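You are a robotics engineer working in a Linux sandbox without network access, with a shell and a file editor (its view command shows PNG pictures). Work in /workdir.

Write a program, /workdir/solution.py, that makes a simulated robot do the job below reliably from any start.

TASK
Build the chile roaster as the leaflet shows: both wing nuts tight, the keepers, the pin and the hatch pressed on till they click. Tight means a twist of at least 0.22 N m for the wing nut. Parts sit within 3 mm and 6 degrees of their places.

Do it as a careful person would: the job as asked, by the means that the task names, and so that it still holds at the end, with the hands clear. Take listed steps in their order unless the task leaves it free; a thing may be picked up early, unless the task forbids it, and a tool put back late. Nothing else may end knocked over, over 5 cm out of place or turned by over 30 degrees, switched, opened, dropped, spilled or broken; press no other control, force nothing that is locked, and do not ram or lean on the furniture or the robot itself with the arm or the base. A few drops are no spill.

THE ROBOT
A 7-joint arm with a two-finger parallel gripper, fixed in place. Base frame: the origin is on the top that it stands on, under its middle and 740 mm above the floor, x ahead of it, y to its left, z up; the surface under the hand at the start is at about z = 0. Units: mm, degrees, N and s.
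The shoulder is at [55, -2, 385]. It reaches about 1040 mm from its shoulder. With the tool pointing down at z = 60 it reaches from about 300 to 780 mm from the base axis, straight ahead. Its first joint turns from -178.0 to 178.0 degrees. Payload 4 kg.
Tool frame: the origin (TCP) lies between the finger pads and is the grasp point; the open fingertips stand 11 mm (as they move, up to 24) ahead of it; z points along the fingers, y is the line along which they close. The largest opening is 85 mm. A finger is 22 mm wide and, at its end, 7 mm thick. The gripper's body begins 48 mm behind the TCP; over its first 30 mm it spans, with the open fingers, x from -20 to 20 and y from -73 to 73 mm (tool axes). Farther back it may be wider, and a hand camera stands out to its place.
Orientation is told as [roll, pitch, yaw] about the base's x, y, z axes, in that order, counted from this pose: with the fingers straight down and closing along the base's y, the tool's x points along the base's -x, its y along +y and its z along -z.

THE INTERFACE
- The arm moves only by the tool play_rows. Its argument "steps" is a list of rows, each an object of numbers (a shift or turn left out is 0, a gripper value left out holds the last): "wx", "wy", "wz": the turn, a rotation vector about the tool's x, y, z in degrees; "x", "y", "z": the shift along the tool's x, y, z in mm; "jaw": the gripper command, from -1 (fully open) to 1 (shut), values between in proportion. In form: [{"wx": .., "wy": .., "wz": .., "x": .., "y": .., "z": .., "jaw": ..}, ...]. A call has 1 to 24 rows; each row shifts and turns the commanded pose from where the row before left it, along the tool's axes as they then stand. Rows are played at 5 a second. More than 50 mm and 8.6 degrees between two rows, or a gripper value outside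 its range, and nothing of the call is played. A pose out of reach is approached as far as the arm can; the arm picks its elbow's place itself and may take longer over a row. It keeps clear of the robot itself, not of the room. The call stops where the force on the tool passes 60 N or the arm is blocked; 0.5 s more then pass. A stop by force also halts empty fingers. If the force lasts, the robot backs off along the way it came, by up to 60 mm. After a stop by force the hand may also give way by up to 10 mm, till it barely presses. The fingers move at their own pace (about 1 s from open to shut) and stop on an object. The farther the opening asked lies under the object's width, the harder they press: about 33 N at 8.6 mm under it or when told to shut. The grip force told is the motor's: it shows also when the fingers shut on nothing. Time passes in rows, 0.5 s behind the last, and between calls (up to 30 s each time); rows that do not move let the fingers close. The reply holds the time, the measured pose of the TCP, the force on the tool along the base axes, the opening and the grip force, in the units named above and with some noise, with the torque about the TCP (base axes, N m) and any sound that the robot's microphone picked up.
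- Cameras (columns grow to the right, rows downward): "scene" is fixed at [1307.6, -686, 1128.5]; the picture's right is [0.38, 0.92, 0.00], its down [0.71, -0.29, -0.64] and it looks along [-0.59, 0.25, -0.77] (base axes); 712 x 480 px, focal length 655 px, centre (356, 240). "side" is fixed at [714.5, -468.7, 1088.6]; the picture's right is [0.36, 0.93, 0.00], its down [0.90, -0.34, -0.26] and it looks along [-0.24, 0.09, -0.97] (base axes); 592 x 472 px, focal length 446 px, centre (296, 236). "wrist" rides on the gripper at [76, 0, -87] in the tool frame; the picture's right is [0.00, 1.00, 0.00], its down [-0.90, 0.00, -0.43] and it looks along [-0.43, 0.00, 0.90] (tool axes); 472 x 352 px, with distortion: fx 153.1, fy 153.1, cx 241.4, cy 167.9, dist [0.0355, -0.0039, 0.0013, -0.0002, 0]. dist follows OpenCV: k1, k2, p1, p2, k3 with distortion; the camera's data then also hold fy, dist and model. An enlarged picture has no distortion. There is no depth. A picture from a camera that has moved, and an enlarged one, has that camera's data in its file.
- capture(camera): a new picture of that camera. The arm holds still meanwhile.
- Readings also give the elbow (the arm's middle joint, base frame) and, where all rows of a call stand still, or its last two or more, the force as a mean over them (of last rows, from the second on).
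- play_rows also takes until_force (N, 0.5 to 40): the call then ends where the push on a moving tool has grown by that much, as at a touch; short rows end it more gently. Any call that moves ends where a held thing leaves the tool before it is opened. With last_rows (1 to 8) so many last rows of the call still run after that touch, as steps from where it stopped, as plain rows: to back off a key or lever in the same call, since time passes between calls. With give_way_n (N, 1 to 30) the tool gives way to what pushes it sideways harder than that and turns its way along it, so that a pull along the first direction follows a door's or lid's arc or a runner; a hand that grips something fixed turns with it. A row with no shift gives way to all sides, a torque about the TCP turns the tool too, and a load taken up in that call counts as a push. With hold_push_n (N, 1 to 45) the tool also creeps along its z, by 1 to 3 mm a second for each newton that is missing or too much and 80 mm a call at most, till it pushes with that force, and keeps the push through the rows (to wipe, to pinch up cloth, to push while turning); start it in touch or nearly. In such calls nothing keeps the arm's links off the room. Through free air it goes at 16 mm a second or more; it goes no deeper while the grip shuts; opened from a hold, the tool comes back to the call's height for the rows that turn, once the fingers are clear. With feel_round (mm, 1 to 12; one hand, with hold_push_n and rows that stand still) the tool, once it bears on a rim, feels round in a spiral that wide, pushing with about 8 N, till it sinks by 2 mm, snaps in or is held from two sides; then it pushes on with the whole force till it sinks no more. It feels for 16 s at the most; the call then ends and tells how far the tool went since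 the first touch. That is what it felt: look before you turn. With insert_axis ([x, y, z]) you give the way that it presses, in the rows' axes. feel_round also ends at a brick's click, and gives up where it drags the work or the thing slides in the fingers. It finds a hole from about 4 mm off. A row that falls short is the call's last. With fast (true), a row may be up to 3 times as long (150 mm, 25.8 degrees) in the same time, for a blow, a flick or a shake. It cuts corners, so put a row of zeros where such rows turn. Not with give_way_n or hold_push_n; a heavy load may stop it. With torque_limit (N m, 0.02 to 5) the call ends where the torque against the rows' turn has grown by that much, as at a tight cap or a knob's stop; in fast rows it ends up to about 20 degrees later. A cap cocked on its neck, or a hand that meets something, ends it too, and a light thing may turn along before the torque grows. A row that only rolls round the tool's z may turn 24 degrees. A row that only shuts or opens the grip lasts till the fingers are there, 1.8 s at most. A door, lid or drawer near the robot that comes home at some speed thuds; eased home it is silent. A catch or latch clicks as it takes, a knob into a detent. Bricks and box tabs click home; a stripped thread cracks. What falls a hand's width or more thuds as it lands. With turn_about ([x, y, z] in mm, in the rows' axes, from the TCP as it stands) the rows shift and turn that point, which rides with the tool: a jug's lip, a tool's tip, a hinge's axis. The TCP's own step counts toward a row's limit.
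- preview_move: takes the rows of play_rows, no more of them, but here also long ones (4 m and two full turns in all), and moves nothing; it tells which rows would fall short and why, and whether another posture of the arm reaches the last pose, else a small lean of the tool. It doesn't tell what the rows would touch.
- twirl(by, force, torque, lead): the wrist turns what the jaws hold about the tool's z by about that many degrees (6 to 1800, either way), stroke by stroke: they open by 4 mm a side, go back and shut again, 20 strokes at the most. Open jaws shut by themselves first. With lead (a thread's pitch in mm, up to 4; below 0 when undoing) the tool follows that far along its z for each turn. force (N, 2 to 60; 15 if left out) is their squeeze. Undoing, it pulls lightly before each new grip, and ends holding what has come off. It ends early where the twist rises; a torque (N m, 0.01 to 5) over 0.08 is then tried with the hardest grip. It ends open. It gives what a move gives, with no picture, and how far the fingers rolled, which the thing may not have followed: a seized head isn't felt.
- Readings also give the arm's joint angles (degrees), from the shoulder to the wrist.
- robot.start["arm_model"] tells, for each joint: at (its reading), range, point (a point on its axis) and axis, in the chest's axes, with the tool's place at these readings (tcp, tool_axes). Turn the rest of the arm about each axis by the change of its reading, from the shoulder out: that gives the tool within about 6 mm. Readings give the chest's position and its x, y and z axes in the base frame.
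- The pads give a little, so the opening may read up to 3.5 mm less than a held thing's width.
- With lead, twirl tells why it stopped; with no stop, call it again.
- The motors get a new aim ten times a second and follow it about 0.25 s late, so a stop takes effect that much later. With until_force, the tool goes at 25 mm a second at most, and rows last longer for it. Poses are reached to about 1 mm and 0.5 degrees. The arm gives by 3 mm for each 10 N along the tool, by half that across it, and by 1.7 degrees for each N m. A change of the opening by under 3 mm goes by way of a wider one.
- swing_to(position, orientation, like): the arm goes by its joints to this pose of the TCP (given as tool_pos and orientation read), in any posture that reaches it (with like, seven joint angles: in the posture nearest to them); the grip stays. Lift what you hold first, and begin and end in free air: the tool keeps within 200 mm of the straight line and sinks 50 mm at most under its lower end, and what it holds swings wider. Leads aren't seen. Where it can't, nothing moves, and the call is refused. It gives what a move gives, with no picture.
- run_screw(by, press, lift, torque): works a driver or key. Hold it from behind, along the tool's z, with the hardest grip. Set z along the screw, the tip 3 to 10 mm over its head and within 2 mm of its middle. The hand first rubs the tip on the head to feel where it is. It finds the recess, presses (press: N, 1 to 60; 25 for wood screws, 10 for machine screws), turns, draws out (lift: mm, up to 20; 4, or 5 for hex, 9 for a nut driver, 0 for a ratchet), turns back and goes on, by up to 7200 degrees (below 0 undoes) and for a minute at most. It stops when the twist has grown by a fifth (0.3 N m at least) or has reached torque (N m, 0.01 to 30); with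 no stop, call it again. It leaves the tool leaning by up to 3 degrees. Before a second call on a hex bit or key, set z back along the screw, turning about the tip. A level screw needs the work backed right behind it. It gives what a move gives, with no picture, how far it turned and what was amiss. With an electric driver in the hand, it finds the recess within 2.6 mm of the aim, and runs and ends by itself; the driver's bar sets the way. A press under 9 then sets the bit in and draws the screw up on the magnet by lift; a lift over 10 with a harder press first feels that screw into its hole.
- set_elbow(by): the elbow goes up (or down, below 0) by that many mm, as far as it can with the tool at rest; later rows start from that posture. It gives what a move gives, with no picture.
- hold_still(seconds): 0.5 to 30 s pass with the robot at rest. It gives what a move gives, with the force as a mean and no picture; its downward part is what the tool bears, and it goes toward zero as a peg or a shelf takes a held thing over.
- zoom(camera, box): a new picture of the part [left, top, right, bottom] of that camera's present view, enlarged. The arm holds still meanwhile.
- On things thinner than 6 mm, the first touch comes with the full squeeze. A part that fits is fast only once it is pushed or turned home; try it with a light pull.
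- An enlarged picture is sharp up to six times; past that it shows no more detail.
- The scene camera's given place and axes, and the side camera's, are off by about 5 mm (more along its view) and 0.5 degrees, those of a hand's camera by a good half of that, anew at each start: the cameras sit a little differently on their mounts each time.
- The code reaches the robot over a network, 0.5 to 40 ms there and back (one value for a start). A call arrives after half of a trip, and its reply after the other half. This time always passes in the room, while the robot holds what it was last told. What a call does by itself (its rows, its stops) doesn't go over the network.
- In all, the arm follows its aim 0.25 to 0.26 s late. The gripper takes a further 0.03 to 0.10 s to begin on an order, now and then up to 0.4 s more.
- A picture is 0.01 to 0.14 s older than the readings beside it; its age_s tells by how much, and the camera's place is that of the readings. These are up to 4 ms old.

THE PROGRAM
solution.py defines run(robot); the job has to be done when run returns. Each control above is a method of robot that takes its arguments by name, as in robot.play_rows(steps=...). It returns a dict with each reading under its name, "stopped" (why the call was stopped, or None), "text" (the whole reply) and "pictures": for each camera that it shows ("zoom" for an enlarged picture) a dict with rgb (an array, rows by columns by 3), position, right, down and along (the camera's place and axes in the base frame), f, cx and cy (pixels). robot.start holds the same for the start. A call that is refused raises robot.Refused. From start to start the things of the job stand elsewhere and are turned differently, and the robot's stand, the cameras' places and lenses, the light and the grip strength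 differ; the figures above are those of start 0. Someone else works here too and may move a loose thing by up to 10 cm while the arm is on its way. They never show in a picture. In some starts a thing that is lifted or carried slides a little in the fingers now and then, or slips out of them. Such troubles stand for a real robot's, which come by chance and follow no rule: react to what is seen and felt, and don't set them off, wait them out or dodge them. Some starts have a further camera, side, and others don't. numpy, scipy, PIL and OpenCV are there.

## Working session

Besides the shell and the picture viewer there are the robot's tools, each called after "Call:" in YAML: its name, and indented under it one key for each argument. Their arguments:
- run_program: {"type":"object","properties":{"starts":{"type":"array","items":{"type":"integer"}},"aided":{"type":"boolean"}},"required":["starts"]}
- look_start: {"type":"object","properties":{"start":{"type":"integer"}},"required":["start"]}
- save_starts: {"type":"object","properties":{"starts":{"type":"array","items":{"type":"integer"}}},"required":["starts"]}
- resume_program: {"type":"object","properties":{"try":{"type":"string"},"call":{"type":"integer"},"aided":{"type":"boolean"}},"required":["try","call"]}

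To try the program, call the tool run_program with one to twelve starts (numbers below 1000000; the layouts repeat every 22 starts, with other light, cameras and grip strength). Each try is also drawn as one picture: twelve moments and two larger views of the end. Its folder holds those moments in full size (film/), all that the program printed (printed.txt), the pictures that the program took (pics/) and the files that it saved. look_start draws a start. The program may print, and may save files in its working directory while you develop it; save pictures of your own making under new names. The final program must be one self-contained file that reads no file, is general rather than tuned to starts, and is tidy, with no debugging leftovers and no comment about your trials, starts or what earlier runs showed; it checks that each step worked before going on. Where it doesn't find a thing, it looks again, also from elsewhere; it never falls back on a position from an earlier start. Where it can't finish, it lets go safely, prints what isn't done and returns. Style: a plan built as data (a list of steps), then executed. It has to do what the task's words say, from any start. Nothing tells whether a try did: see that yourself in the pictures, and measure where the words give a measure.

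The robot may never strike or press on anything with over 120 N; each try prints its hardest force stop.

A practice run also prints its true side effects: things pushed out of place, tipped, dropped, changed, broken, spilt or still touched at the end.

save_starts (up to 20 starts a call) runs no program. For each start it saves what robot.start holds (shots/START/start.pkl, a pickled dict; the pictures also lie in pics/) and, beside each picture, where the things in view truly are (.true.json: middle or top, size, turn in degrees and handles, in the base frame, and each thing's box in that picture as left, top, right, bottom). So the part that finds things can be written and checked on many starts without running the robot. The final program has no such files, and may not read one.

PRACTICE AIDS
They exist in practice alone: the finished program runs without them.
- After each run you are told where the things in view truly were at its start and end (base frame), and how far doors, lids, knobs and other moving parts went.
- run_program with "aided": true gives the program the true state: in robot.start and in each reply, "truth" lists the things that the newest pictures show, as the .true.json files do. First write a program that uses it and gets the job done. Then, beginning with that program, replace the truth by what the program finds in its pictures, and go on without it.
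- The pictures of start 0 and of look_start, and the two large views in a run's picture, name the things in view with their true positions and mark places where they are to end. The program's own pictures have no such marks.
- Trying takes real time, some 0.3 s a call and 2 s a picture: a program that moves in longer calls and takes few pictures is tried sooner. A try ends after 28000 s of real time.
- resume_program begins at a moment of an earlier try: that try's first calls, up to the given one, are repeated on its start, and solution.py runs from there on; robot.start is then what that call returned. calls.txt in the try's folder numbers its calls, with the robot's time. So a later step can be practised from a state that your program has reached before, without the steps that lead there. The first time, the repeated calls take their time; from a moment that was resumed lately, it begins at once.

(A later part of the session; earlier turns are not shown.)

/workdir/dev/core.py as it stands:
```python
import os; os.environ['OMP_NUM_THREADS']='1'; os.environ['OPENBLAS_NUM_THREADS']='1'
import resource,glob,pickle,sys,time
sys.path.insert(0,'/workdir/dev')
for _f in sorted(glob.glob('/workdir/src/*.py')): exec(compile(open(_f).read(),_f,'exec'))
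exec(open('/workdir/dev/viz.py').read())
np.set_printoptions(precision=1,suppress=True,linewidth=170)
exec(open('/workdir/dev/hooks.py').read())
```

Call:
run_program:
  starts: [288,289,290,291,294,296,298,300,301,303,304]

```text
start 288: the program ran to its end; ended at 1568 s after 1065 calls; force stops 0; side effects: none; picture: runs/063_start288/film.png
truly, at the start (base frame, mm): roaster base middle [393.0, 393.0, 19.0], turned -179.0 degrees; roaster upright middle [161.0, 454.0, 56.0], turned -46.0 degrees; roaster upright middle [658.0, 414.0, 56.0], turned 90.0 degrees; flame spreader middle [697.0, 323.0, 8.0], turned -167.0 degrees; mesh drum middle [81.0, 272.0, 46.0], turned 176.0 degrees; crank middle [-30.0, 518.0, 35.0], turned -61.0 degrees; wing nut middle [503.0, 289.0, 11.0], turned -13.0 degrees; axle keeper middle [296.0, 270.0, 9.0], turned -177.0 degrees; wing nut middle [332.0, 251.0, 11.0], turned 91.0 degrees; axle keeper middle [356.0, 522.0, 9.0], turned -145.0 degrees; drum hatch middle [713.0, 173.0, 15.0], turned 22.0 degrees; linch pin middle [261.0, 473.0, 19.0], turned 37.0 degrees; crank holder middle [45.0, 440.0, 46.0], turned 180.0 degrees
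truly, at the end (base frame, mm): roaster base middle [398.0, 404.0, 19.0], turned -173.0 degrees; roaster upright middle [515.0, 419.0, 70.0], turned 7.0 degrees; roaster upright middle [281.0, 390.0, 70.0], turned -173.0 degrees; flame spreader middle [399.0, 404.0, 22.0], turned -173.0 degrees; mesh drum middle [382.0, 402.0, 110.0], turned -173.0 degrees; crank middle [264.0, 387.0, 84.0], turned -173.0 degrees; wing nut middle [524.0, 419.0, 30.0], turned -25.0 degrees; axle keeper middle [490.0, 416.0, 129.0], turned -173.0 degrees; wing nut middle [273.0, 389.0, 30.0], turned 156.0 degrees; axle keeper middle [306.0, 393.0, 129.0], turned 7.0 degrees; drum hatch middle [399.0, 405.0, 166.0], turned -173.0 degrees; linch pin middle [271.0, 388.0, 119.0], turned 84.0 degrees; crank holder middle [45.0, 440.0, 46.0], turned 180.0 degrees; chile roaster leaflet middle [402.0, 25.0, 133.0], turned 174.0 degrees
The left wing nut took a twist of 0.37 N m.
The right wing nut took a twist of 0.39 N m.
The roaster is built.

start 289: the program ran to its end; ended at 1402 s after 923 calls; force stops 0; side effects: none; picture: runs/063_start289/film.png
truly, at the start (base frame, mm): roaster base middle [445.0, 370.0, 19.0], turned 176.0 degrees; roaster upright middle [205.0, 427.0, 56.0], turned -117.0 degrees; roaster upright middle [778.0, 337.0, 56.0], turned 58.0 degrees; flame spreader middle [667.0, 268.0, 8.0], turned 81.0 degrees; mesh drum middle [118.0, 262.0, 46.0], turned 179.0 degrees; crank middle [35.0, 483.0, 35.0], turned -68.0 degrees; wing nut middle [553.0, 205.0, 11.0], turned 108.0 degrees; axle keeper middle [544.0, 480.0, 9.0], turned -96.0 degrees; wing nut middle [327.0, 484.0, 11.0], turned 43.0 degrees; axle keeper middle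 [405.0, 181.0, 9.0], turned 64.0 degrees; drum hatch middle [772.0, 80.0, 15.0], turned 173.0 degrees; linch pin middle [220.0, 501.0, 19.0], turned -158.0 degrees; chile roaster leaflet middle [443.0, 2.0, 133.0], turned 179.0 degrees
truly, at the end (base frame, mm): roaster base middle [436.0, 401.0, 19.0], turned 177.0 degrees; roaster upright middle [554.0, 394.0, 70.0], turned -3.0 degrees; roaster upright middle [319.0, 408.0, 70.0], turned 177.0 degrees; flame spreader middle [437.0, 400.0, 22.0], turned 176.0 degrees; mesh drum middle [419.0, 402.0, 110.0], turned 177.0 degrees; crank middle [300.0, 408.0, 84.0], turned 177.0 degrees; wing nut middle [562.0, 393.0, 30.0], turned 146.0 degrees; axle keeper middle [344.0, 407.0, 129.0], turned -4.0 degrees; wing nut middle [311.0, 408.0, 30.0], turned -33.0 degrees; axle keeper middle [529.0, 396.0, 129.0], turned -3.0 degrees; drum hatch middle [437.0, 402.0, 166.0], turned -3.0 degrees; linch pin middle [308.0, 408.0, 119.0], turned 165.0 degrees; crank holder middle [95.0, 390.0, 46.0], turned -180.0 degrees; chile roaster leaflet middle [443.0, 2.0, 133.0], turned 179.0 degrees
The left wing nut took a twist of 0.39 N m.
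The right wing nut took a twist of 0.37 N m.
The roaster is built.

start 290: the program ran to its end; ended at 962 s after 2062 calls; force stops 0; side effects: roaster upright0 on the floor; picture: runs/063_start290/film.png
truly, at the start (base frame, mm): roaster base middle [494.0, 308.0, 19.0], turned -178.0 degrees; roaster upright middle [232.0, 431.0, 56.0], turned -90.0 degrees; roaster upright middle [635.0, 147.0, 56.0], turned -146.0 degrees; flame spreader middle [880.0, 211.0, 8.0], turned -166.0 degrees; mesh drum middle [298.0, 148.0, 46.0], turned 175.0 degrees; crank middle [165.0, 373.0, 16.0], turned -8.0 degrees; wing nut middle [354.0, 440.0, 11.0], turned 70.0 degrees; axle keeper middle [91.0, 323.0, 9.0], turned -156.0 degrees; wing nut middle [546.0, 109.0, 11.0], turned -152.0 degrees; axle keeper middle [760.0, 220.0, 9.0], turned 37.0 degrees; drum hatch middle [777.0, 359.0, 15.0], turned 57.0 degrees; linch pin middle [109.0, 438.0, 19.0], turned -7.0 degrees; chile roaster leaflet middle [399.0, -51.0, 133.0], turned 178.0 degrees
truly, at the end (base frame, mm): roaster base middle [494.0, 308.0, 19.0], turned -178.0 degrees; roaster upright middle [-454.0, 651.0, -712.0], turned 4.0 degrees; roaster upright middle [612.0, 313.0, 70.0], turned 3.0 degrees; flame spreader middle [880.0, 211.0, 8.0], turned -166.0 degrees; mesh drum middle [298.0, 148.0, 46.0], turned 175.0 degrees; crank middle [165.0, 373.0, 16.0], turned -8.0 degrees; wing nut middle [335.0, 451.0, 7.0], turned 1.0 degrees; axle keeper middle [91.0, 323.0, 9.0], turned -156.0 degrees; wing nut middle [546.0, 109.0, 11.0], turned -152.0 degrees; axle keeper middle [761.0, 220.0, 9.0], turned 37.0 degrees; drum hatch middle [777.0, 359.0, 15.0], turned 57.0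 degrees; linch pin middle [109.0, 438.0, 19.0], turned -7.0 degrees; crank holder middle [186.0, 331.0, 46.0], turned 155.0 degrees; chile roaster leaflet middle [399.0, -51.0, 133.0], turned 178.0 degrees
left upright: a swing was stopped (the held thing left the tool; the commanded pose is now the measured one)
left upright: a swing was stopped (the held thing left the tool; the commanded pose is now the measured one)
left upright: the upright isn't seen well in the fingers
right upright: the upright isn't seen at its place
right upright: the upright isn't seen at its place
right upright: the upright isn't seen at its place
right upright: the upright isn't seen at its place
right upright: the upright isn't seen at its place
right upright: the upright isn't seen at its place
right upright: the upright isn't seen at its place
right upright: the upright isn't seen at its place
right upright: the upright isn't seen at its place
right upright: the upright isn't seen at its place
right upright: the upright isn't seen at its place
right upright: the upright isn't seen at its place
Not done: right upright, left wing nut, tightening the left wing nut, right wing nut, tightening the right wing nut, flame spreader, drum, left keeper, right keeper, crank, setting the crank true, linch pin, hatch, making sure of the clicks, turning the hatch uppermost, making sure of the clicks once more, leaving the holder where it stood

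start 291: the program ran to its end; ended at 1447 s after 943 calls; force stops 0; side effects: none; picture: runs/063_start291/film.png
truly, at the start (base frame, mm): roaster base middle [390.0, 385.0, 19.0], turned 180.0 degrees; roaster upright middle [417.0, 247.0, 56.0], turned -76.0 degrees; roaster upright middle [573.0, 502.0, 56.0], turned 85.0 degrees; flame spreader middle [766.0, 372.0, 8.0], turned -32.0 degrees; mesh drum middle [70.0, 271.0, 46.0], turned -171.0 degrees; crank middle [-19.0, 502.0, 35.0], turned -67.0 degrees; wing nut middle [325.0, 278.0, 11.0], turned 60.0 degrees; axle keeper middle [161.0, 433.0, 9.0], turned -26.0 degrees; wing nut middle [656.0, 306.0, 11.0], turned 102.0 degrees; axle keeper middle [630.0, 400.0, 9.0], turned -61.0 degrees; drum hatch middle [549.0, 235.0, 15.0], turned -73.0 degrees; linch pin middle [381.0, 468.0, 7.0], turned 23.0 degrees; chile roaster leaflet middle [456.0, 40.0, 133.0], turned -175.0 degrees
truly, at the end (base frame, mm): roaster base middle [381.0, 373.0, 19.0], turned -173.0 degrees; roaster upright middle [498.0, 387.0, 70.0], turned 7.0 degrees; roaster upright middle [264.0, 359.0, 70.0], turned -173.0 degrees; flame spreader middle [380.0, 372.0, 22.0], turned 7.0 degrees; mesh drum middle [363.0, 371.0, 110.0], turned -173.0 degrees; crank middle [244.0, 355.0, 84.0], turned -173.0 degrees; wing nut middle [506.0, 387.0, 30.0], turned -25.0 degrees; axle keeper middle [473.0, 384.0, 129.0], turned -173.0 degrees; wing nut middle [255.0, 358.0, 30.0], turned 162.0 degrees; axle keeper middle [289.0, 362.0, 129.0], turned 7.0 degrees; drum hatch middle [380.0, 373.0, 166.0], turned 7.0 degrees; linch pin middle [252.0, 357.0, 119.0], turned -110.0 degrees; chile roaster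 leaflet middle [456.0, 40.0, 133.0], turned -175.0 degrees; crank holder middle [45.0, 440.0, 46.0], turned -180.0 degrees
The left wing nut took a twist of 0.37 N m.
The right wing nut took a twist of 0.42 N m.
The roaster is built.

start 294: the program ran to its end; ended at 1443 s after 945 calls; force stops 0; side effects: none; picture: runs/063_start294/film.png
truly, at the start (base frame, mm): roaster base middle [440.0, 285.0, 19.0], turned 180.0 degrees; roaster upright middle [208.0, 396.0, 56.0], turned -155.0 degrees; roaster upright middle [617.0, 420.0, 56.0], turned 178.0 degrees; flame spreader middle [767.0, 349.0, 8.0], turned 173.0 degrees; mesh drum middle [262.0, 134.0, 46.0], turned 0.0 degrees; crank middle [28.0, 313.0, 35.0], turned 87.0 degrees; wing nut middle [201.0, 219.0, 11.0], turned 179.0 degrees; axle keeper middle [494.0, 459.0, 9.0], turned -121.0 degrees; wing nut middle [383.0, 447.0, 11.0], turned 151.0 degrees; axle keeper middle [303.0, 432.0, 9.0], turned -76.0 degrees; drum hatch middle [692.0, 203.0, 15.0], turned 162.0 degrees; linch pin middle [128.0, 329.0, 19.0], turned 64.0 degrees; crank holder middle [102.0, 386.0, 46.0], turned 175.0 degrees
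truly, at the end (base frame, mm): roaster base middle [425.0, 304.0, 19.0], turned 178.0 degrees; roaster upright middle [543.0, 300.0, 70.0], turned -2.0 degrees; roaster upright middle [308.0, 308.0, 70.0], turned 178.0 degrees; flame spreader middle [425.0, 304.0, 22.0], turned 178.0 degrees; mesh drum middle [408.0, 304.0, 110.0], turned 179.0 degrees; crank middle [288.0, 307.0, 84.0], turned 179.0 degrees; wing nut middle [299.0, 308.0, 30.0], turned -28.0 degrees; axle keeper middle [333.0, 307.0, 129.0], turned 178.0 degrees; wing nut middle [551.0, 300.0, 30.0], turned -34.0 degrees; axle keeper middle [518.0, 301.0, 129.0], turned 178.0 degrees; drum hatch middle [425.0, 303.0, 166.0], turned 179.0 degrees; linch pin middle [297.0, 307.0, 119.0], turned 143.0 degrees; crank holder middle [102.0, 386.0, 46.0], turned 175.0 degrees; chile roaster leaflet middle [541.0, -64.0, 133.0], turned -171.0 degrees
The left wing nut took a twist of 0.34 N m.
The right wing nut took a twist of 0.39 N m.
The roaster is built.

start 296: the program ran to its end; ended at 1377 s after 920 calls; force stops 0; side effects: none; picture: runs/063_start296/film.png
truly, at the start (base frame, mm): roaster base middle [405.0, 349.0, 19.0], turned -177.0 degrees; roaster upright middle [157.0, 501.0, 56.0], turned -57.0 degrees; roaster upright middle [706.0, 450.0, 56.0], turned 114.0 degrees; flame spreader middle [703.0, 336.0, 8.0], turned -171.0 degrees; mesh drum middle [67.0, 279.0, 46.0], turned 176.0 degrees; crank middle [-72.0, 394.0, 35.0], turned -110.0 degrees; wing nut middle [193.0, 420.0, 11.0], turned -160.0 degrees; axle keeper middle [293.0, 470.0, 9.0], turned -66.0 degrees; wing nut middle [384.0, 235.0, 11.0], turned -140.0 degrees; axle keeper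 middle [436.0, 187.0, 9.0], turned 73.0 degrees; drum hatch middle [718.0, 214.0, 15.0], turned 146.0 degrees; linch pin middle [101.0, 417.0, 19.0], turned 175.0 degrees; crank holder middle [45.0, 440.0, 46.0], turned 180.0 degrees
truly, at the end (base frame, mm): roaster base middle [391.0, 354.0, 19.0], turned -179.0 degrees; roaster upright middle [509.0, 357.0, 70.0], turned 1.0 degrees; roaster upright middle [273.0, 352.0, 70.0], turned -179.0 degrees; flame spreader middle [391.0, 355.0, 22.0], turned -179.0 degrees; mesh drum middle [374.0, 354.0, 110.0], turned -179.0 degrees; crank middle [253.0, 352.0, 84.0], turned -179.0 degrees; wing nut middle [265.0, 353.0, 30.0], turned -24.0 degrees; axle keeper middle [298.0, 353.0, 129.0], turned -179.0 degrees; wing nut middle [517.0, 356.0, 30.0], turned 151.0 degrees; axle keeper middle [484.0, 356.0, 129.0], turned 1.0 degrees; drum hatch middle [392.0, 355.0, 166.0], turned -179.0 degrees; linch pin middle [263.0, 352.0, 119.0], turned 15.0 degrees; chile roaster leaflet middle [361.0, 53.0, 133.0], turned 179.0 degrees; crank holder middle [45.0, 440.0, 46.0], turned 180.0 degrees
The left wing nut took a twist of 0.32 N m.
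The right wing nut took a twist of 0.33 N m.
The roaster is built.

start 298: the program ran to its end; ended at 1568 s after 1087 calls; force stops 0; side effects: none; picture: runs/063_start298/film.png
truly, at the start (base frame, mm): roaster base middle [521.0, 237.0, 19.0], turned 177.0 degrees; roaster upright middle [268.0, 319.0, 56.0], turned 65.0 degrees; roaster upright middle [671.0, 385.0, 56.0], turned 105.0 degrees; flame spreader middle [865.0, 191.0, 8.0], turned -170.0 degrees; mesh drum middle [208.0, 147.0, 46.0], turned -179.0 degrees; crank middle [472.0, 387.0, 35.0], turned 49.0 degrees; wing nut middle [303.0, 407.0, 11.0], turned -151.0 degrees; axle keeper middle [532.0, 359.0, 9.0], turned -13.0 degrees; wing nut middle [476.0, 123.0, 11.0], turned 119.0 degrees; axle keeper middle [721.0, 303.0, 9.0], turned 108.0 degrees; drum hatch middle [747.0, 42.0, 15.0], turned 175.0 degrees; linch pin middle [323.0, 55.0, 19.0], turned 169.0 degrees; chile roaster leaflet middle [444.0, -124.0, 133.0], turned 179.0 degrees; crank holder middle [145.0, 290.0, 46.0], turned -180.0 degrees
truly, at the end (base frame, mm): roaster base middle [520.0, 229.0, 19.0], turned 180.0 degrees; roaster upright middle [638.0, 229.0, 70.0], turned 0.0 degrees; roaster upright middle [403.0, 229.0, 70.0], turned 180.0 degrees; flame spreader middle [520.0, 229.0, 22.0], turned 0.0 degrees; mesh drum middle [503.0, 229.0, 110.0], turned -180.0 degrees; crank middle [384.0, 227.0, 84.0], turned -178.0 degrees; wing nut middle [646.0, 229.0, 30.0], turned 150.0 degrees; axle keeper middle [428.0, 229.0, 129.0], turned -1.0 degrees; wing nut middle [394.0, 229.0, 30.0], turned 151.0 degrees; axle keeper middle [613.0, 229.0, 129.0], turned 0.0 degrees; drum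 hatch middle [521.0, 233.0, 165.0], turned -179.0 degrees; linch pin middle [392.0, 229.0, 119.0], turned 132.0 degrees; chile roaster leaflet middle [444.0, -124.0, 133.0], turned 179.0 degrees
left upright: a swing was stopped (the held thing left the tool; the commanded pose is now the measured one)
The left wing nut took a twist of 0.39 N m.
The right wing nut took a twist of 0.39 N m.
left keeper: a move was stopped (stopped in row 6: the held thing left the tool; the commanded pose is now the measured one)
left keeper: the keeper lies on another face
The roaster is built.

start 300: the program ran to its end; ended at 1617 s after 1260 calls; force stops 0; side effects: none; picture: runs/063_start300/film.png
truly, at the start (base frame, mm): roaster base middle [440.0, 385.0, 19.0], turned 180.0 degrees; roaster upright middle [176.0, 494.0, 56.0], turned 145.0 degrees; roaster upright middle [701.0, 397.0, 56.0], turned -54.0 degrees; flame spreader middle [826.0, 361.0, 8.0], turned 110.0 degrees; mesh drum middle [153.0, 267.0, 46.0], turned 178.0 degrees; crank middle [10.0, 373.0, 35.0], turned -27.0 degrees; wing nut middle [348.0, 515.0, 11.0], turned 92.0 degrees; axle keeper middle [296.0, 512.0, 9.0], turned -51.0 degrees; wing nut middle [407.0, 508.0, 11.0], turned -162.0 degrees; axle keeper middle [452.0, 249.0, 9.0], turned -82.0 degrees; drum hatch middle [600.0, 229.0, 15.0], turned -159.0 degrees; linch pin middle [79.0, 504.0, 19.0], turned -177.0 degrees; chile roaster leaflet middle [364.0, 67.0, 133.0], turned -179.0 degrees
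truly, at the end (base frame, mm): roaster base middle [441.0, 387.0, 19.0], turned -177.0 degrees; roaster upright middle [559.0, 394.0, 70.0], turned 3.0 degrees; roaster upright middle [324.0, 381.0, 70.0], turned -177.0 degrees; flame spreader middle [441.0, 387.0, 22.0], turned 3.0 degrees; mesh drum middle [424.0, 386.0, 110.0], turned -177.0 degrees; crank middle [305.0, 379.0, 84.0], turned -177.0 degrees; wing nut middle [315.0, 380.0, 30.0], turned -31.0 degrees; axle keeper middle [534.0, 392.0, 129.0], turned 3.0 degrees; wing nut middle [567.0, 394.0, 30.0], turned 149.0 degrees; axle keeper middle [349.0, 382.0, 129.0], turned 3.0 degrees; drum hatch middle [442.0, 388.0, 166.0], turned -177.0 degrees; linch pin middle [313.0, 380.0, 119.0], turned -127.0 degrees; chile roaster leaflet middle [364.0, 67.0, 133.0], turned -179.0 degrees; crank holder middle [65.0, 425.0, 46.0], turned 177.0 degrees
The left wing nut took a twist of 0.42 N m.
The right wing nut took a twist of 0.35 N m.
flame spreader: no grip leads the spreader to its place
flame spreader: a swing was stopped (the held thing left the tool; the commanded pose is now the measured one)
drum: the drum isn't seen well in the fingers
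drum: a swing was stopped (the held thing left the tool; the commanded pose is now the measured one)
crank: a move was stopped (stopped in row 5: the held thing left the tool; the commanded pose is now the measured one)
The roaster is built.

start 301: the program ran to its end; ended at 1474 s after 999 calls; force stops 0; side effects: none; picture: runs/063_start301/film.png
truly, at the start (base frame, mm): roaster base middle [557.0, 180.0, 19.0], turned -177.0 degrees; roaster upright middle [506.0, 353.0, 56.0], turned 123.0 degrees; roaster upright middle [808.0, 392.0, 56.0], turned -56.0 degrees; flame spreader middle [638.0, 374.0, 8.0], turned 84.0 degrees; mesh drum middle [233.0, 173.0, 46.0], turned 174.0 degrees; crank middle [98.0, 442.0, 35.0], turned 104.0 degrees; wing nut middle [276.0, 291.0, 11.0], turned 22.0 degrees; axle keeper middle [342.0, 334.0, 9.0], turned -3.0 degrees; wing nut middle [422.0, 442.0, 11.0], turned -17.0 degrees; axle keeper middle [411.0, 382.0, 9.0], turned 14.0 degrees; drum hatch middle [830.0, 76.0, 15.0], turned -170.0 degrees; linch pin middle [78.0, 309.0, 7.0], turned 10.0 degrees; chile roaster leaflet middle [469.0, -54.0, 133.0], turned -171.0 degrees
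truly, at the end (base frame, mm): roaster base middle [550.0, 179.0, 19.0], turned -172.0 degrees; roaster upright middle [666.0, 196.0, 70.0], turned 8.0 degrees; roaster upright middle [433.0, 161.0, 70.0], turned -172.0 degrees; flame spreader middle [550.0, 179.0, 22.0], turned 9.0 degrees; mesh drum middle [533.0, 176.0, 110.0], turned -171.0 degrees; crank middle [414.0, 158.0, 84.0], turned -171.0 degrees; wing nut middle [674.0, 197.0, 30.0], turned -19.0 degrees; axle keeper middle [458.0, 165.0, 129.0], turned -172.0 degrees; wing nut middle [425.0, 160.0, 30.0], turned -22.0 degrees; axle keeper middle [642.0, 193.0, 129.0], turned 9.0 degrees; drum hatch middle [551.0, 177.0, 166.0], turned -171.0 degrees; linch pin middle [423.0, 158.0, 119.0], turned -118.0 degrees; chile roaster leaflet middle [469.0, -54.0, 133.0], turned -171.0 degrees
The left wing nut took a twist of 0.34 N m.
The right wing nut took a twist of 0.36 N m.
The roaster is built.

start 303: the program ran to its end; ended at 1496 s after 962 calls; force stops 0; side effects: none; picture: runs/063_start303/film.png
truly, at the start (base frame, mm): roaster base middle [499.0, 314.0, 19.0], turned -179.0 degrees; roaster upright middle [306.0, 503.0, 56.0], turned -83.0 degrees; roaster upright middle [579.0, 466.0, 56.0], turned 10.0 degrees; flame spreader middle [807.0, 430.0, 8.0], turned 38.0 degrees; mesh drum middle [123.0, 267.0, 46.0], turned 176.0 degrees; crank middle [-4.0, 458.0, 10.0], turned -111.0 degrees; wing nut middle [195.0, 570.0, 11.0], turned -6.0 degrees; axle keeper middle [98.0, 555.0, 9.0], turned 154.0 degrees; wing nut middle [501.0, 547.0, 11.0], turned -71.0 degrees; axle keeper middle [454.0, 524.0, 9.0], turned 157.0 degrees; drum hatch middle [764.0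, 236.0, 15.0], turned -92.0 degrees; linch pin middle [124.0, 359.0, 19.0], turned -139.0 degrees; crank holder middle [104.0, 470.0, 46.0], turned -179.0 degrees; chile roaster leaflet middle [391.0, 43.0, 133.0], turned 172.0 degrees
truly, at the end (base frame, mm): roaster base middle [484.0, 316.0, 19.0], turned -171.0 degrees; roaster upright middle [601.0, 334.0, 70.0], turned 9.0 degrees; roaster upright middle [368.0, 298.0, 70.0], turned -171.0 degrees; flame spreader middle [485.0, 317.0, 22.0], turned 9.0 degrees; mesh drum middle [468.0, 313.0, 110.0], turned -171.0 degrees; crank middle [349.0, 294.0, 84.0], turned -171.0 degrees; wing nut middle [609.0, 335.0, 30.0], turned 160.0 degrees; axle keeper middle [393.0, 302.0, 129.0], turned -171.0 degrees; wing nut middle [360.0, 297.0, 30.0], turned -20.0 degrees; axle keeper middle [576.0, 330.0, 129.0], turned -171.0 degrees; drum hatch middle [485.0, 316.0, 166.0], turned 9.0 degrees; linch pin middle [358.0, 295.0, 119.0], turned -138.0 degrees; chile roaster leaflet middle [391.0, 43.0, 133.0], turned 172.0 degrees; crank holder middle [104.0, 470.0, 46.0], turned -179.0 degrees
The left wing nut took a twist of 0.32 N m.
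The right wing nut took a twist of 0.34 N m.
The roaster is built.

start 304: the program ran to its end; ended at 1590 s after 1094 calls; force stops 0; side effects: none; picture: runs/063_start304/film.png
truly, at the start (base frame, mm): roaster base middle [479.0, 406.0, 19.0], turned -180.0 degrees; roaster upright middle [218.0, 484.0, 56.0], turned 119.0 degrees; roaster upright middle [732.0, 502.0, 56.0], turned -5.0 degrees; flame spreader middle [742.0, 358.0, 8.0], turned 174.0 degrees; mesh drum middle [113.0, 281.0, 46.0], turned 172.0 degrees; crank middle [216.0, 568.0, 35.0], turned 17.0 degrees; wing nut middle [318.0, 508.0, 11.0], turned 15.0 degrees; axle keeper middle [488.0, 553.0, 9.0], turned -102.0 degrees; wing nut middle [313.0, 281.0, 11.0], turned 18.0 degrees; axle keeper middle [426.0, 251.0, 9.0], turned -110.0 degrees; drum hatch middle [756.0, 127.0, 15.0], turned 117.0 degrees; linch pin middle [40.0, 462.0, 19.0], turned 93.0 degrees; crank holder middle [95.0, 440.0, 46.0], turned 180.0 degrees
truly, at the end (base frame, mm): roaster base middle [464.0, 406.0, 19.0], turned -176.0 degrees; roaster upright middle [582.0, 414.0, 70.0], turned 3.0 degrees; roaster upright middle [347.0, 398.0, 70.0], turned -176.0 degrees; flame spreader middle [465.0, 406.0, 22.0], turned -176.0 degrees; mesh drum middle [447.0, 405.0, 110.0], turned -176.0 degrees; crank middle [329.0, 396.0, 84.0], turned -176.0 degrees; wing nut middle [338.0, 398.0, 30.0], turned -26.0 degrees; axle keeper middle [557.0, 413.0, 129.0], turned -176.0 degrees; wing nut middle [590.0, 415.0, 30.0], turned 155.0 degrees; axle keeper middle [372.0, 400.0, 129.0], turned 4.0 degrees; drum hatch middle [465.0, 408.0, 166.0], turned -176.0 degrees; linch pin middle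 [336.0, 397.0, 119.0], turned -81.0 degrees; chile roaster leaflet middle [402.0, 59.0, 133.0], turned 169.0 degrees; crank holder middle [95.0, 440.0, 46.0], turned 180.0 degrees
left wing nut: the fingers missed the nut
The left wing nut took a twist of 0.31 N m.
The right wing nut took a twist of 0.37 N m.
The roaster is built.
```

```bash
cd /workdir/runs/063_start290; ls; cat printed.txt | head -20; grep -n -i "swing\|left the tool\|thud" calls.txt | head -60 | cut -c1-260
```

```text
calls.txt
film
film.png
pics
printed.txt
solution.py
left upright: a swing was stopped (the held thing left the tool; the commanded pose is now the measured one)
left upright: a swing was stopped (the held thing left the tool; the commanded pose is now the measured one)
left upright: the upright isn't seen well in the fingers
right upright: the upright isn't seen at its place
right upright: the upright isn't seen at its place
right upright: the upright isn't seen at its place
right upright: the upright isn't seen at its place
right upright: the upright isn't seen at its place
right upright: the upright isn't seen at its place
right upright: the upright isn't seen at its place
right upright: the upright isn't seen at its place
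right upright: the upright isn't seen at its place
right upright: the upright isn't seen at its place
right upright: the upright isn't seen at its place
right upright: the upright isn't seen at its place
Not done: right upright, left wing nut, tightening the left wing nut, right wing nut, tightening the right wing nut, flame spreader, drum, left keeper, right keeper, crank, setting the crank true, linch pin, hatch, making sure of the clicks, turning the hatch uppermost, making sure of the clicks once more, leaving the holder where it stood
26:26 15.4 s swing_to
32:32 18.8 s swing_to
38:38 23.7 s swing_to
44:44 43.2 s swing_to
45:45 45.5 s swing_to
51:51 51.0 s swing_to
52:52 53.2 s swing_to
60:60 63.5 s swing_to
90:90 78.1 s swing_to
91:91 83.5 s swing_to
99:99 98.3 s swing_to
124:124 105.7 s swing_to
130:130 109.0 s swing_to
136:136 112.4 s swing_to
165:165 120.7 s swing_to
171:171 123.7 s swing_to
177:177 126.9 s swing_to
206:206 135.5 s swing_to
212:212 140.3 s swing_to
237:237 147.9 s swing_to
238:238 149.9 s swing_to
248:248 172.7 s swing_to
272:272 202.4 s swing_to
273:273 205.1 s swing_to
274:274 207.8 s swing_to
275:275 210.4 s swing_to
284:284 221.1 s swing_to
285:285 223.9 s swing_to
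286:286 226.7 s swing_to
321:321 248.6 s swing_to
327:327 251.6 s swing_to
333:333 255.1 s swing_to
357:357 261.5 s swing_to
363:363 265.4 s swing_to
369:369 269.8 s swing_to
375:375 274.6 s swing_to
404:404 283.4 s swing_to
410:410 287.1 s swing_to
435:435 295.1 s swing_to
436:436 297.5 s swing_to
448:448 312.6 s swing_to
449:449 315.3 s swing_to
450:450 318.1 s swing_to
468:468 335.6 s swing_to
469:469 338.0 s swing_to
507:507 354.2 s swing_to
513:513 357.6 s swing_to
542:542 365.4 s swing_to
548:548 368.4 s swing_to
554:554 371.7 s swing_to
583:583 380.9 s swing_to
589:589 385.7 s swing_to
613:613 393.7 s swing_to
651:651 408.3 s swing_to
657:657 411.7 s swing_to
686:686 419.6 s swing_to
692:692 422.6 s swing_to
698:698 426.6 s swing_to
727:727 436.3 s swing_to
733:733 439.8 s swing_to
```

View /workdir/runs/063_start290/film.png

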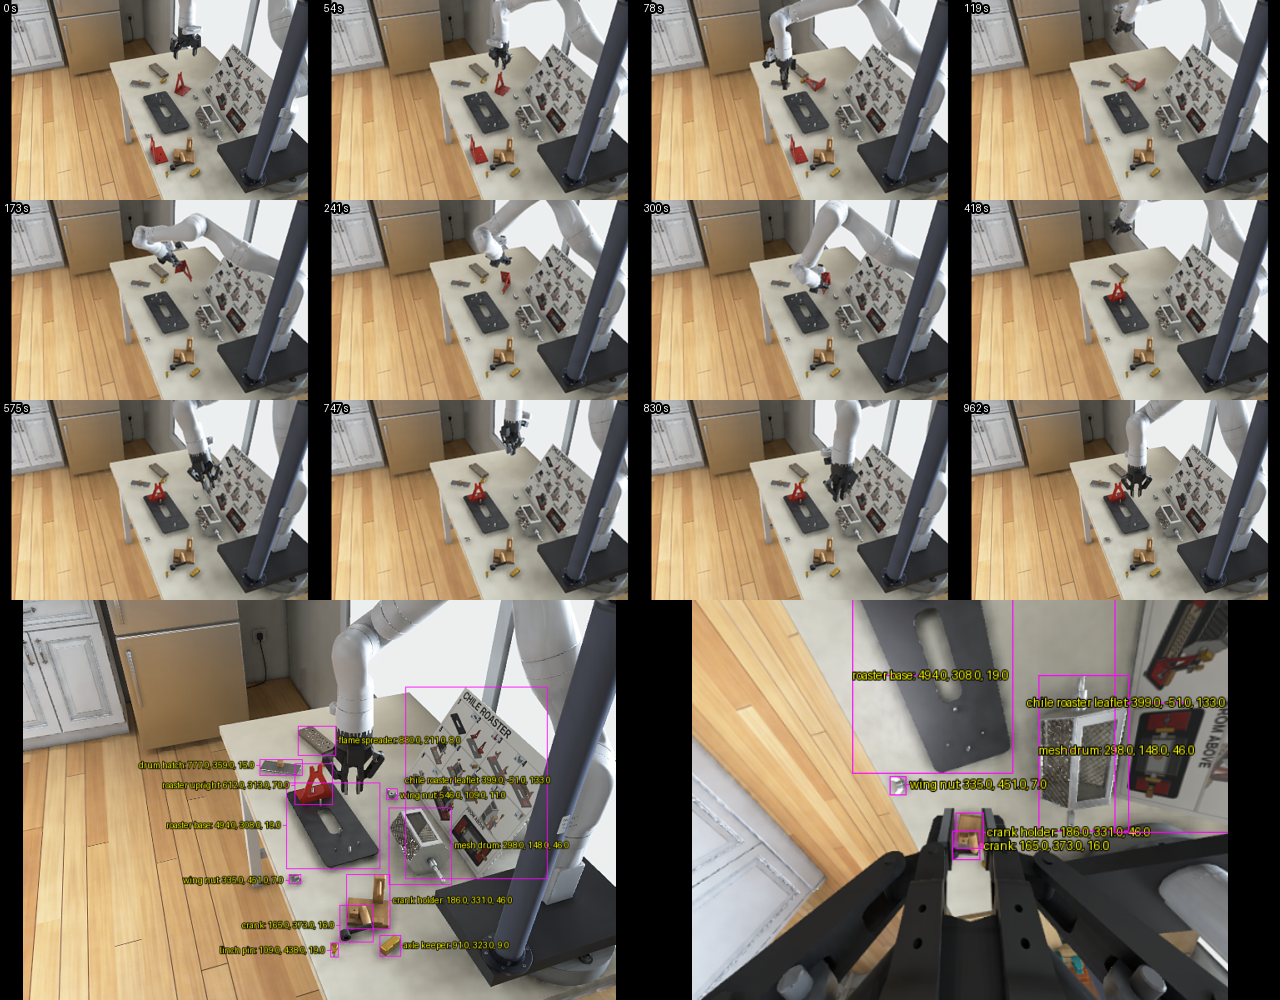

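```bash
cd /workdir/runs/063_start290; sed -n 50,62p calls.txt; sed -n 88,101p calls.txt; ls pics | head -60; cd /workdir; grep -n "def " src/*.py | grep -i "swing\|carry\|travel\|route\|detour\|way" 
```

```text
50 48.9 s play_rows
51 51.0 s swing_to
52 53.2 s swing_to
53 54.3 s play_rows
54 54.3 s zoom
55 55.0 s play_rows
56 58.1 s play_rows
57 59.5 s play_rows
58 61.0 s play_rows
59 62.8 s play_rows
60 63.5 s swing_to
61 64.2 s play_rows
62 65.6 s play_rows
88 69.6 s zoom
89 72.6 s play_rows
90 78.1 s swing_to
91 83.5 s swing_to
92 84.7 s play_rows
93 84.7 s zoom
94 85.4 s play_rows
95 88.5 s play_rows
96 89.8 s play_rows
97 91.4 s play_rows
98 93.1 s play_rows
99 98.3 s swing_to
100 99.0 s play_rows
101 100.2 s play_rows
000_scene.json
000_scene.png
000_side.json
000_side.png
000_wrist.json
000_wrist.png
002_zoom.json
002_zoom.png
003_zoom.json
003_zoom.png
004_zoom.json
004_zoom.png
005_zoom.json
005_zoom.png
006_zoom.json
006_zoom.png
007_zoom.json
007_zoom.png
008_zoom.json
008_zoom.png
009_zoom.json
009_zoom.png
010_zoom.json
010_zoom.png
011_zoom.json
011_zoom.png
012_zoom.json
012_zoom.png
013_zoom.json
013_zoom.png
014_zoom.json
014_zoom.png
015_zoom.json
015_zoom.png
016_zoom.json
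016_zoom.png
017_zoom.json
017_zoom.png
018_zoom.json
018_zoom.png
019_zoom.json
019_zoom.png
021_zoom.json
021_zoom.png
024_zoom.json
024_zoom.png
026_zoom.json
026_zoom.png
030_zoom.json
030_zoom.png
031_zoom.json
031_zoom.png
032_zoom.json
032_zoom.png
033_zoom.json
033_zoom.png
036_zoom.json
036_zoom.png
037_zoom.json
037_zoom.png
src/d_arm.py:136:    def swing(self, goal, like):
src/d_arm.py:158:    def press(self, way, force, rows=5, **options):
src/e_cell.py:146:    def way_out(self, tool, level):
src/e_cell.py:176:    def swing_is_free(self, first, last):
src/e_cell.py:184:    def way_across(self, last, bulges):
src/e_cell.py:214:    def travel(self, goal, rest=2):
src/e_cell.py:237:    def swing(self, last):
src/f_grips.py:168:    def way(self):
src/f_grips.py:212:def find_route(cell, thing, start, stops, goals, makeshift=False):
src/f_search.py:193:def right_way_up(kind, body, views, scenery):
src/g_eyes.py:160:    def confirm_way_up(self, keeper, view):
src/h_skills.py:24:    def carry_on(self):
src/h_skills.py:136:    def make_way(self, thing):
src/h_skills.py:154:    def routes(self, things, goals, makeshift=False, all_the_way=True):
```

```bash
cd /workdir; ls src; wc -l src/*; cat dev/solution_dev.py | head -80
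```

```text
a_geometry.py
b_models.py
c_vision.py
d_arm.py
e_cell.py
f_grips.py
f_search.py
g_eyes.py
g_survey.py
h_skills.py
i_nut.py
j_plan.py
   240 src/a_geometry.py
   158 src/b_models.py
   182 src/c_vision.py
   164 src/d_arm.py
   244 src/e_cell.py
   269 src/f_grips.py
   220 src/f_search.py
   219 src/g_eyes.py
   166 src/g_survey.py
   483 src/h_skills.py
   235 src/i_nut.py
   129 src/j_plan.py
  2709 total
exec(open('/workdir/dev/core.py').read())
keep_views=lambda v:None
```

```bash
cd /workdir; cat src/e_cell.py; sed -n 60,164p src/d_arm.py
```

```text
# ----------------------------------------------------------------------------
# The work cell: where things are, what is free, and how the hand gets about.
# ----------------------------------------------------------------------------

ALL_CLEAR = 135      # nothing of the kit stands this high on the table
OPEN = 32            # the hand swings only when it is this far from everything
LATTICE = 20.0       # the step of the search for a way out of a tight place


@dataclass(eq=False)
class Thing:
    """host is what it is fitted to, if anything."""
    kind: str
    pose: np.ndarray
    host: object = None

    @property
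    def shape(self):
        return SHAPES[self.kind]

    @property
    def middle(self):
        return apply(self.pose, self.shape.middle)

    @property
    def corners(self):
        return apply(self.pose, self.shape.corners)

    @property
    def lean(self):
        """How far it is rolled about its x axis."""
        return np.degrees(np.arcsin(self.pose[2, 1]))

    @property
    def lies_flat(self):
        """Whether it is in one of its usual rests on the table."""
        rests = FIRM_RESTS[self.kind] + OTHER_RESTS[self.kind]
        return any(norm(rest[2, :3] - self.pose[2, :3]) < 0.03 and abs(rest[2, 3] - self.pose[2, 3]) < 1.5 for rest in rests)


def lowest(shapes):
    return min(apply(pose, shape.corners)[:, 2].min() for shape, pose in shapes)


def hand_at(width, whole=True):
    return make_hand(int(np.clip(round(width), 0, 85)), whole)


class Cell:
    """held is the thing in the fingers and in_hand its pose in the tool frame."""

    def __init__(self, robot):
        self.robot, self.arm = robot, Arm(robot)
        self.things = [Thing("stand", np.eye(4))]
        self.held, self.in_hand, self.table = None, None, None

    def every(self, kind):
        return [thing for thing in self.things if thing.kind == kind]

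    def one(self, kind):
        return self.every(kind)[0]

    def scenery(self, *but):
        return [(thing.shape, thing.pose) for thing in self.things if thing not in but]

    def move(self, thing, pose):
        """Notes a new pose of a thing, and so of all that is fitted to it."""
        for other in self.things:
            if other.host is thing:
                self.move(other, pose @ inverse(thing.pose) @ other.pose)
        thing.pose = pose

    def moving(self, tool):
        """The shapes that go along with the tool."""
        shapes = [(hand_at(self.arm.width), tool)]
        return shapes + [(self.held.shape, tool @ self.in_hand)] if self.held else shapes

    def room(self, shapes, within, skip=()):
        """How near these shapes come to anything on the table, if nearer than within."""
        things = [thing for thing in self.things if thing is not self.held and thing not in skip]
        middles, radii = np.array([thing.middle for thing in things]), [thing.shape.radius for thing in things]
        for shape, pose in shapes:
            for i in np.flatnonzero(shape.distance(apply(inverse(pose), middles)) - radii < within):
                within = gap(shape, pose, things[i].shape, things[i].pose, within)
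                if within <= 0:
                    return within
        return within

    def note_table(self):
        """Notes what is known to be table top: all between the things that stand on it."""
        points = [thing.middle for thing in self.things]
        points += [corner for kind in ("base", "leaflet") for corner in self.one(kind).corners if corner[2] < 15]
        self.table = ConvexHull(np.array(points)[:, :2]).equations

    def inside(self, points):
        """How far within the known table top these points are."""
        return -(points[:, :2] @ self.table[:, :2].T + self.table[:, 2]).max(1)

    def spot_costs(self, thing, spots, margin=12):
        """How cramped, how near the table's edge and how hard to reach each of these places is for the thing."""
        inside, points = self.inside(spots), np.c_[spots, np.full(len(spots), 12)]
        room = np.min([other.shape.distance(apply(inverse(other.pose), points)) for other in self.things if other is not thing], 0)
        cost = np.maximum(0, 70 + thing.shape.radius - room) / 25 + np.maximum(0, 60 - inside) / 25
        cost += ((norm(spots - SHOULDER[:2]) - 500) / 170) ** 2
        return np.where((inside > margin) & (room > (thing.shape.high - thing.shape.low).min() / 2 + 10), cost, np.inf)

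    def free_spots(self, thing, count=1):
        """The best places to put the thing down, well apart, each with its cost."""
        grid = np.mgrid[-200:800:20, -700:700:20].reshape(2, -1).T
        cost, spots = self.spot_costs(thing, grid), []
        while len(spots) < count and cost.min() < np.inf:
            spots.append((cost.min(), grid[cost.argmin()]))
            cost[norm(grid - spots[-1][1]) < 100] = np.inf
        return spots

    def behind(self, q):
        """How far the elbow, the wrist or the tool reach into the unseen room behind the leaflet."""
        _, fore, tool = link_poses(q)
        depths = apply(inverse(self.one("leaflet").pose), [SHOULDER, fore[:3, 3], *apply(tool, [(0, 0, 0), (0, 0, -WRIST)])])[:, 1]
        return depths[1:].max() - max(depths[0] + 60, 110)

    def arm_is_free(self, q, allowance=0.0):
        """Whether the arm keeps clear of the things on the table; the robot itself minds its stand."""
        forearm = [(LINKS[1], link_poses(q)[1])]
        return self.behind(q) < allowance and lowest(forearm) > 20 and self.room(forearm, 12, self.every("stand")) >= 12

    def can_reach(self, tool):
        q = posture(tool)
        return q is not None and self.arm_is_free(q)

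    def line_is_free(self, start, goal):
        """Whether a straight move keeps clear; at its ends it may be as near to things as they are."""
        distance, angle = apart(start, goal)
        ends = [self.room(self.moving(end), 12) for end in (start, goal)]
        near = np.array([2, 4, 6.5]) / max(distance, 14)
        for t in [*near[:3 * (ends[0] < 12)], *np.linspace(0, 1, int(distance / 9 + angle / 8) + 3)[1:-1]]:
            margin = min(12, ends[0] + 0.05 * t * distance, ends[1] + 0.05 * (1 - t) * distance) - 1
            margin = max(margin, 0.1) if min(ends) > 0.1 else margin
            shapes = self.moving(blend(start, goal, t))
            if self.room(shapes, 12) < margin or lowest(shapes) < -1:
                return False
        return True

    def way_out(self, tool, level):
        """Poses that lead in straight moves from this one into the open, with all over this level; None if there are none."""
        floor, start = lowest(self.moving(tool)), self.room(self.moving(tool), OPEN)
        least, order, seen = min(2.5, max(start - 0.5, min(start, 0.1))), itertools.count(), set()
        queue = [(0, 0, 0, (0, 0, 0), [], False)]
        while queue and len(seen) < 250:
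            *_, cost, node, path, in_reach = heapq.heappop(queue)
            pose = shift(LATTICE * np.array(node)) @ tool
            if node in seen or in_reach and not self.can_reach(pose):
                continue
            room = self.room(self.moving(pose), OPEN)
            if path and (room < least or not self.line_is_free(path[-1], pose)):
                continue
            seen.add(node)
            path, in_reach = [*path, pose], self.can_reach(pose)
            if room >= OPEN and floor + LATTICE * node[2] >= level and (in_reach or not any(node)):
                return self.straightened(path)
            for step in itertools.product((-1, 0, 1), (-1, 0, 1), (0, 1)):
                after, spent = tuple(np.add(node, step)), cost + norm(np.array(step, float)) * (1 + max(0, 10 - room) / 5)
                rest = max(0, (level - floor) / LATTICE - after[2]) + (OPEN - room) / LATTICE
                heapq.heappush(queue, (spent + 2 * rest, next(order), spent, after, path, in_reach))
        return None

    def straightened(self, path):
        """The path without the corners that can be cut."""
        for i in range(len(path) - 1, 1, -1):
            if self.line_is_free(path[0], path[i]) and all(self.can_reach(blend(path[0], path[i], t)) for t in (0.3, 0.6)):
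                return [path[0], *self.straightened(path[i:])]
        return [path[0], *self.straightened(path[1:])] if len(path) > 2 else path

    def swing_is_free(self, first, last):
        allowance = max(0.0, self.behind(first)) + 20
        for q in np.linspace(first, last, int(np.abs(last - first).max() / 3) + 2):
            shapes = self.moving(link_poses(q)[2])
            if lowest(shapes) < 30 or self.room(shapes, OPEN) < OPEN - 8 or not self.arm_is_free(q, allowance):
                return False
        return True

    def way_across(self, last, bulges):
        """Postures by which the arm swings freely to this one, turned aside halfway by one of these angles; None if there are none."""
        first = self.arm.joints
        for bulge in bulges:
            via = (first + last) / 2 + bulge * np.eye(7)[0]
            way = [via, last] if bulge else [last]
            if (via[0] < MAST_AZIMUTH or not bulge) and all(map(self.swing_is_free, [first, *way], way)):
                return way
        return None

    def wrist_follows(self, goal):
        """Whether a straight move leads smoothly to the goal's own posture."""
        q, path = self.arm.joints, [posture(blend(self.arm.pose, goal, t)) for t in (0.25, 0.5, 0.75, 1)]
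        for step in path:
            if step is None or abs(roll(akin(step, q)) - roll(q)) > 75:
                return False
            q = akin(step, q)
        return q is path[-1] and abs(self.arm.joints[2]) < 40

    def glide(self, goal, stride=35.0, rest=1):
        """A straight move in free air. Where the elbow would swing out too far by itself, it is raised first and halfway."""
        arm, end = self.arm, followed(self.arm.joints, goal)
        if abs(end[2]) > 30 and end[0] < MAST_AZIMUTH - 15 and not self.arm_is_free(end, -50):
            for share in (0, 0.5):
                arm.move(blend(arm.aim, goal, share), stride)
                note("  elbow", arm.joints.round(), end.round())
                arm.raise_elbow()
                note("  raised", arm.joints.round(), arm.stopped)
        arm.move(goal, stride, rest)

    def travel(self, goal, rest=2):
        """Takes the tool to the goal: straight if that is near and free, else up, across and down."""
        arm, out, into = self.arm, [], []
        distance, angle = apart(arm.pose, goal)
        if distance < 170 and angle < 125 and self.wrist_follows(goal) and self.line_is_free(arm.pose, goal):
            return self.glide(goal, rest=rest)
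        for level in range(ALL_CLEAR if distance > 150 else 55, 440, 40):
            out, into = self.way_out(arm.pose, level) or out[-1:], self.way_out(goal, level) or into
            if not out or not into or posture(goal) is None:
                break
            for pose in out[1:]:
                self.glide(pose, 30)
            last = akin(posture(into[-1]), posture(goal))
            note("  way", level, len(out), len(into), arm.joints.round(), last.round())
            if across := self.way_across(last, (0,) if level < 280 else (0, -12, 12, -24, 24)):
                note("  detour") if len(across) > 1 else 0
                for q in across:
                    self.swing(q)
                for pose in into[-2:0:-1]:
                    self.glide(pose, 20)
                return self.glide(goal, rest=rest)
        raise NoWay("there is no free way for the arm")

    def swing(self, last):
        """Goes by the joints to this posture, in stages, and by straight moves where the robot won't swing."""
        arm = self.arm
        stages = np.linspace(arm.joints, last, int(np.abs(last - arm.joints)[[0, 4]].max() / 50) + 2)
        for first, q in zip(stages, stages[1:]):
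            if not arm.swing(link_poses(q)[2], q):
                for step in np.linspace(first, q, int(np.abs(q - first).max() / 25) + 2)[1:]:
                    arm.move(link_poses(step)[2])
    q5, q6 = -np.degrees(np.arctan2(M[1, 2], M[0, 2])), angle_between(M[:3, 2], Z)
    q7 = -np.degrees(np.arctan2(-M[2, 1], M[2, 0]))
    q = np.array([q1, q2, q3, q4, q5, q6, q7])
    q = flipped(q) if abs(q5) > 110 else q
    return q if abs(q[2]) < 90 and abs(q[5]) < 112 and abs(q[6]) < 166 else None


def followed(q, goal):
    """The posture in which a straight move to the goal ends: the robot turns its joints as little as it can."""
    def error(start, end):
        return np.r_[(end - start)[:3, 3] / 5, rotvec(end @ inverse(start))]

    first = link_poses(q)[2]
    for share in [*np.linspace(0, 1, int(norm(error(first, goal)) / 4) + 2)[1:], 1]:
        tool = link_poses(q)[2]
        J = np.transpose([error(tool, link_poses(q + 0.01 * joint)[2]) / 0.01 for joint in np.eye(7)])
        q = q + J.T @ np.linalg.solve(J @ J.T + 1e-3 * np.eye(6), error(tool, blend(first, goal, share)))
    return q


def roll(q):
    """How far the hand is rolled from the forearm."""
    return q[6] + q[4] * np.cos(np.radians(q[5]))


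def jaw_for(width):
    return float(np.clip(1 - width / 42.5, -1, 1))


class Arm:
    """pose is the measured pose of the tool and aim the commanded one; sounds lists the catches heard to take or give."""

    def __init__(self, robot):
        self.robot, self.sounds = robot, []
        self.take(robot.start)

    @property
    def is_empty(self):
        """Whether the fingers have shut on nothing."""
        return self.width < 1.5

    def take(self, reply, aim=None):
        self.reply, self.stopped = reply, reply["stopped"]
        self.pose = shift(reply["tool_pos"])
        self.pose[:3, :3] = Rotation.from_euler("xyz", reply["orientation"], degrees=True).as_matrix() @ DOWN[:3, :3]
        self.aim = self.pose if aim is None or self.stopped else aim
        self.joints, self.width = np.array(reply["joint angles"]), reply["width"]
        self.force = np.array(reply.get("mean force", reply["ft_force"]), float)
        self.torque = np.array(reply["wrist_torque"])
        self.sounds += re.findall("snap|click|pop", " ".join(re.findall("(?m)^heard:.*", reply["text"])))
        for line in re.findall("(?m)^heard:.*", reply["text"]): note("HEARD", line)

    def follow(self, poses, rest=0, widths=(), **options):
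        """Plays one row to each pose, the first ones with these openings; returns whether none was stopped."""
        poses, rows = [self.aim, *poses] + [poses[-1]] * rest, []
        for before, after in zip(poses, poses[1:]):
            step = inverse(before) @ after
            rows.append(dict(zip(("x", "y", "z", "wx", "wy", "wz"), np.r_[step[:3, 3], rotvec(step)].round(4).tolist())))
        for row, width in zip(rows, widths):
            row["jaw"] = jaw_for(width)
        for first in range(0, len(rows), 24):
            self.take(self.robot.play_rows(steps=rows[first:first + 24], **options), poses[:first + 25][-1])
            if self.stopped:
                return False
        return True

    def line(self, goal, stride=35.0, rest=0, **options):
        distance, angle = apart(self.aim, goal)
        count = int(max(distance / stride, angle / 8.2)) + 1
        return self.follow([blend(self.aim, goal, (i + 1) / count) for i in range(count)], rest, **options)

    def move(self, goal, stride=35.0, rest=0, **options):
        """A straight move that is expected to meet nothing."""
        if not self.line(goal, stride, rest, **options):
            raise Setback(f"a move was stopped ({self.stopped})")

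    def swing(self, goal, like):
        orientation = Rotation.from_matrix((goal @ DOWN)[:3, :3]).as_euler("xyz", degrees=True)
        try:
            self.take(self.robot.swing_to(position=goal[:3, 3].tolist(), orientation=orientation.tolist(),
                                          like=like.tolist()), goal)
        except self.robot.Refused:
            return False
        if self.stopped:
            raise Setback(f"a swing was stopped ({self.stopped})")
        note("  swung off by", (self.joints - like).round()) if np.abs(self.joints - like).max() > 12 else 0
        return True

    def raise_elbow(self):
        with contextlib.suppress(self.robot.Refused):
            self.take(self.robot.set_elbow(by=200), self.aim)

    def open(self, width):
        self.take(self.robot.play_rows(steps=[{"jaw": jaw_for(width)}]), self.aim)

    def shut(self):
        self.open(0)

    def press(self, way, force, rows=5, **options):
        """Pushes along way with this force."""
        axis = (way @ self.aim[:3, :3]).tolist()
        self.take(self.robot.play_rows(steps=[{"z": 0}] * rows, hold_push_n=force, insert_axis=axis, **options))

    def links(self):
        return list(zip(LINKS, link_poses(self.joints)))
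```

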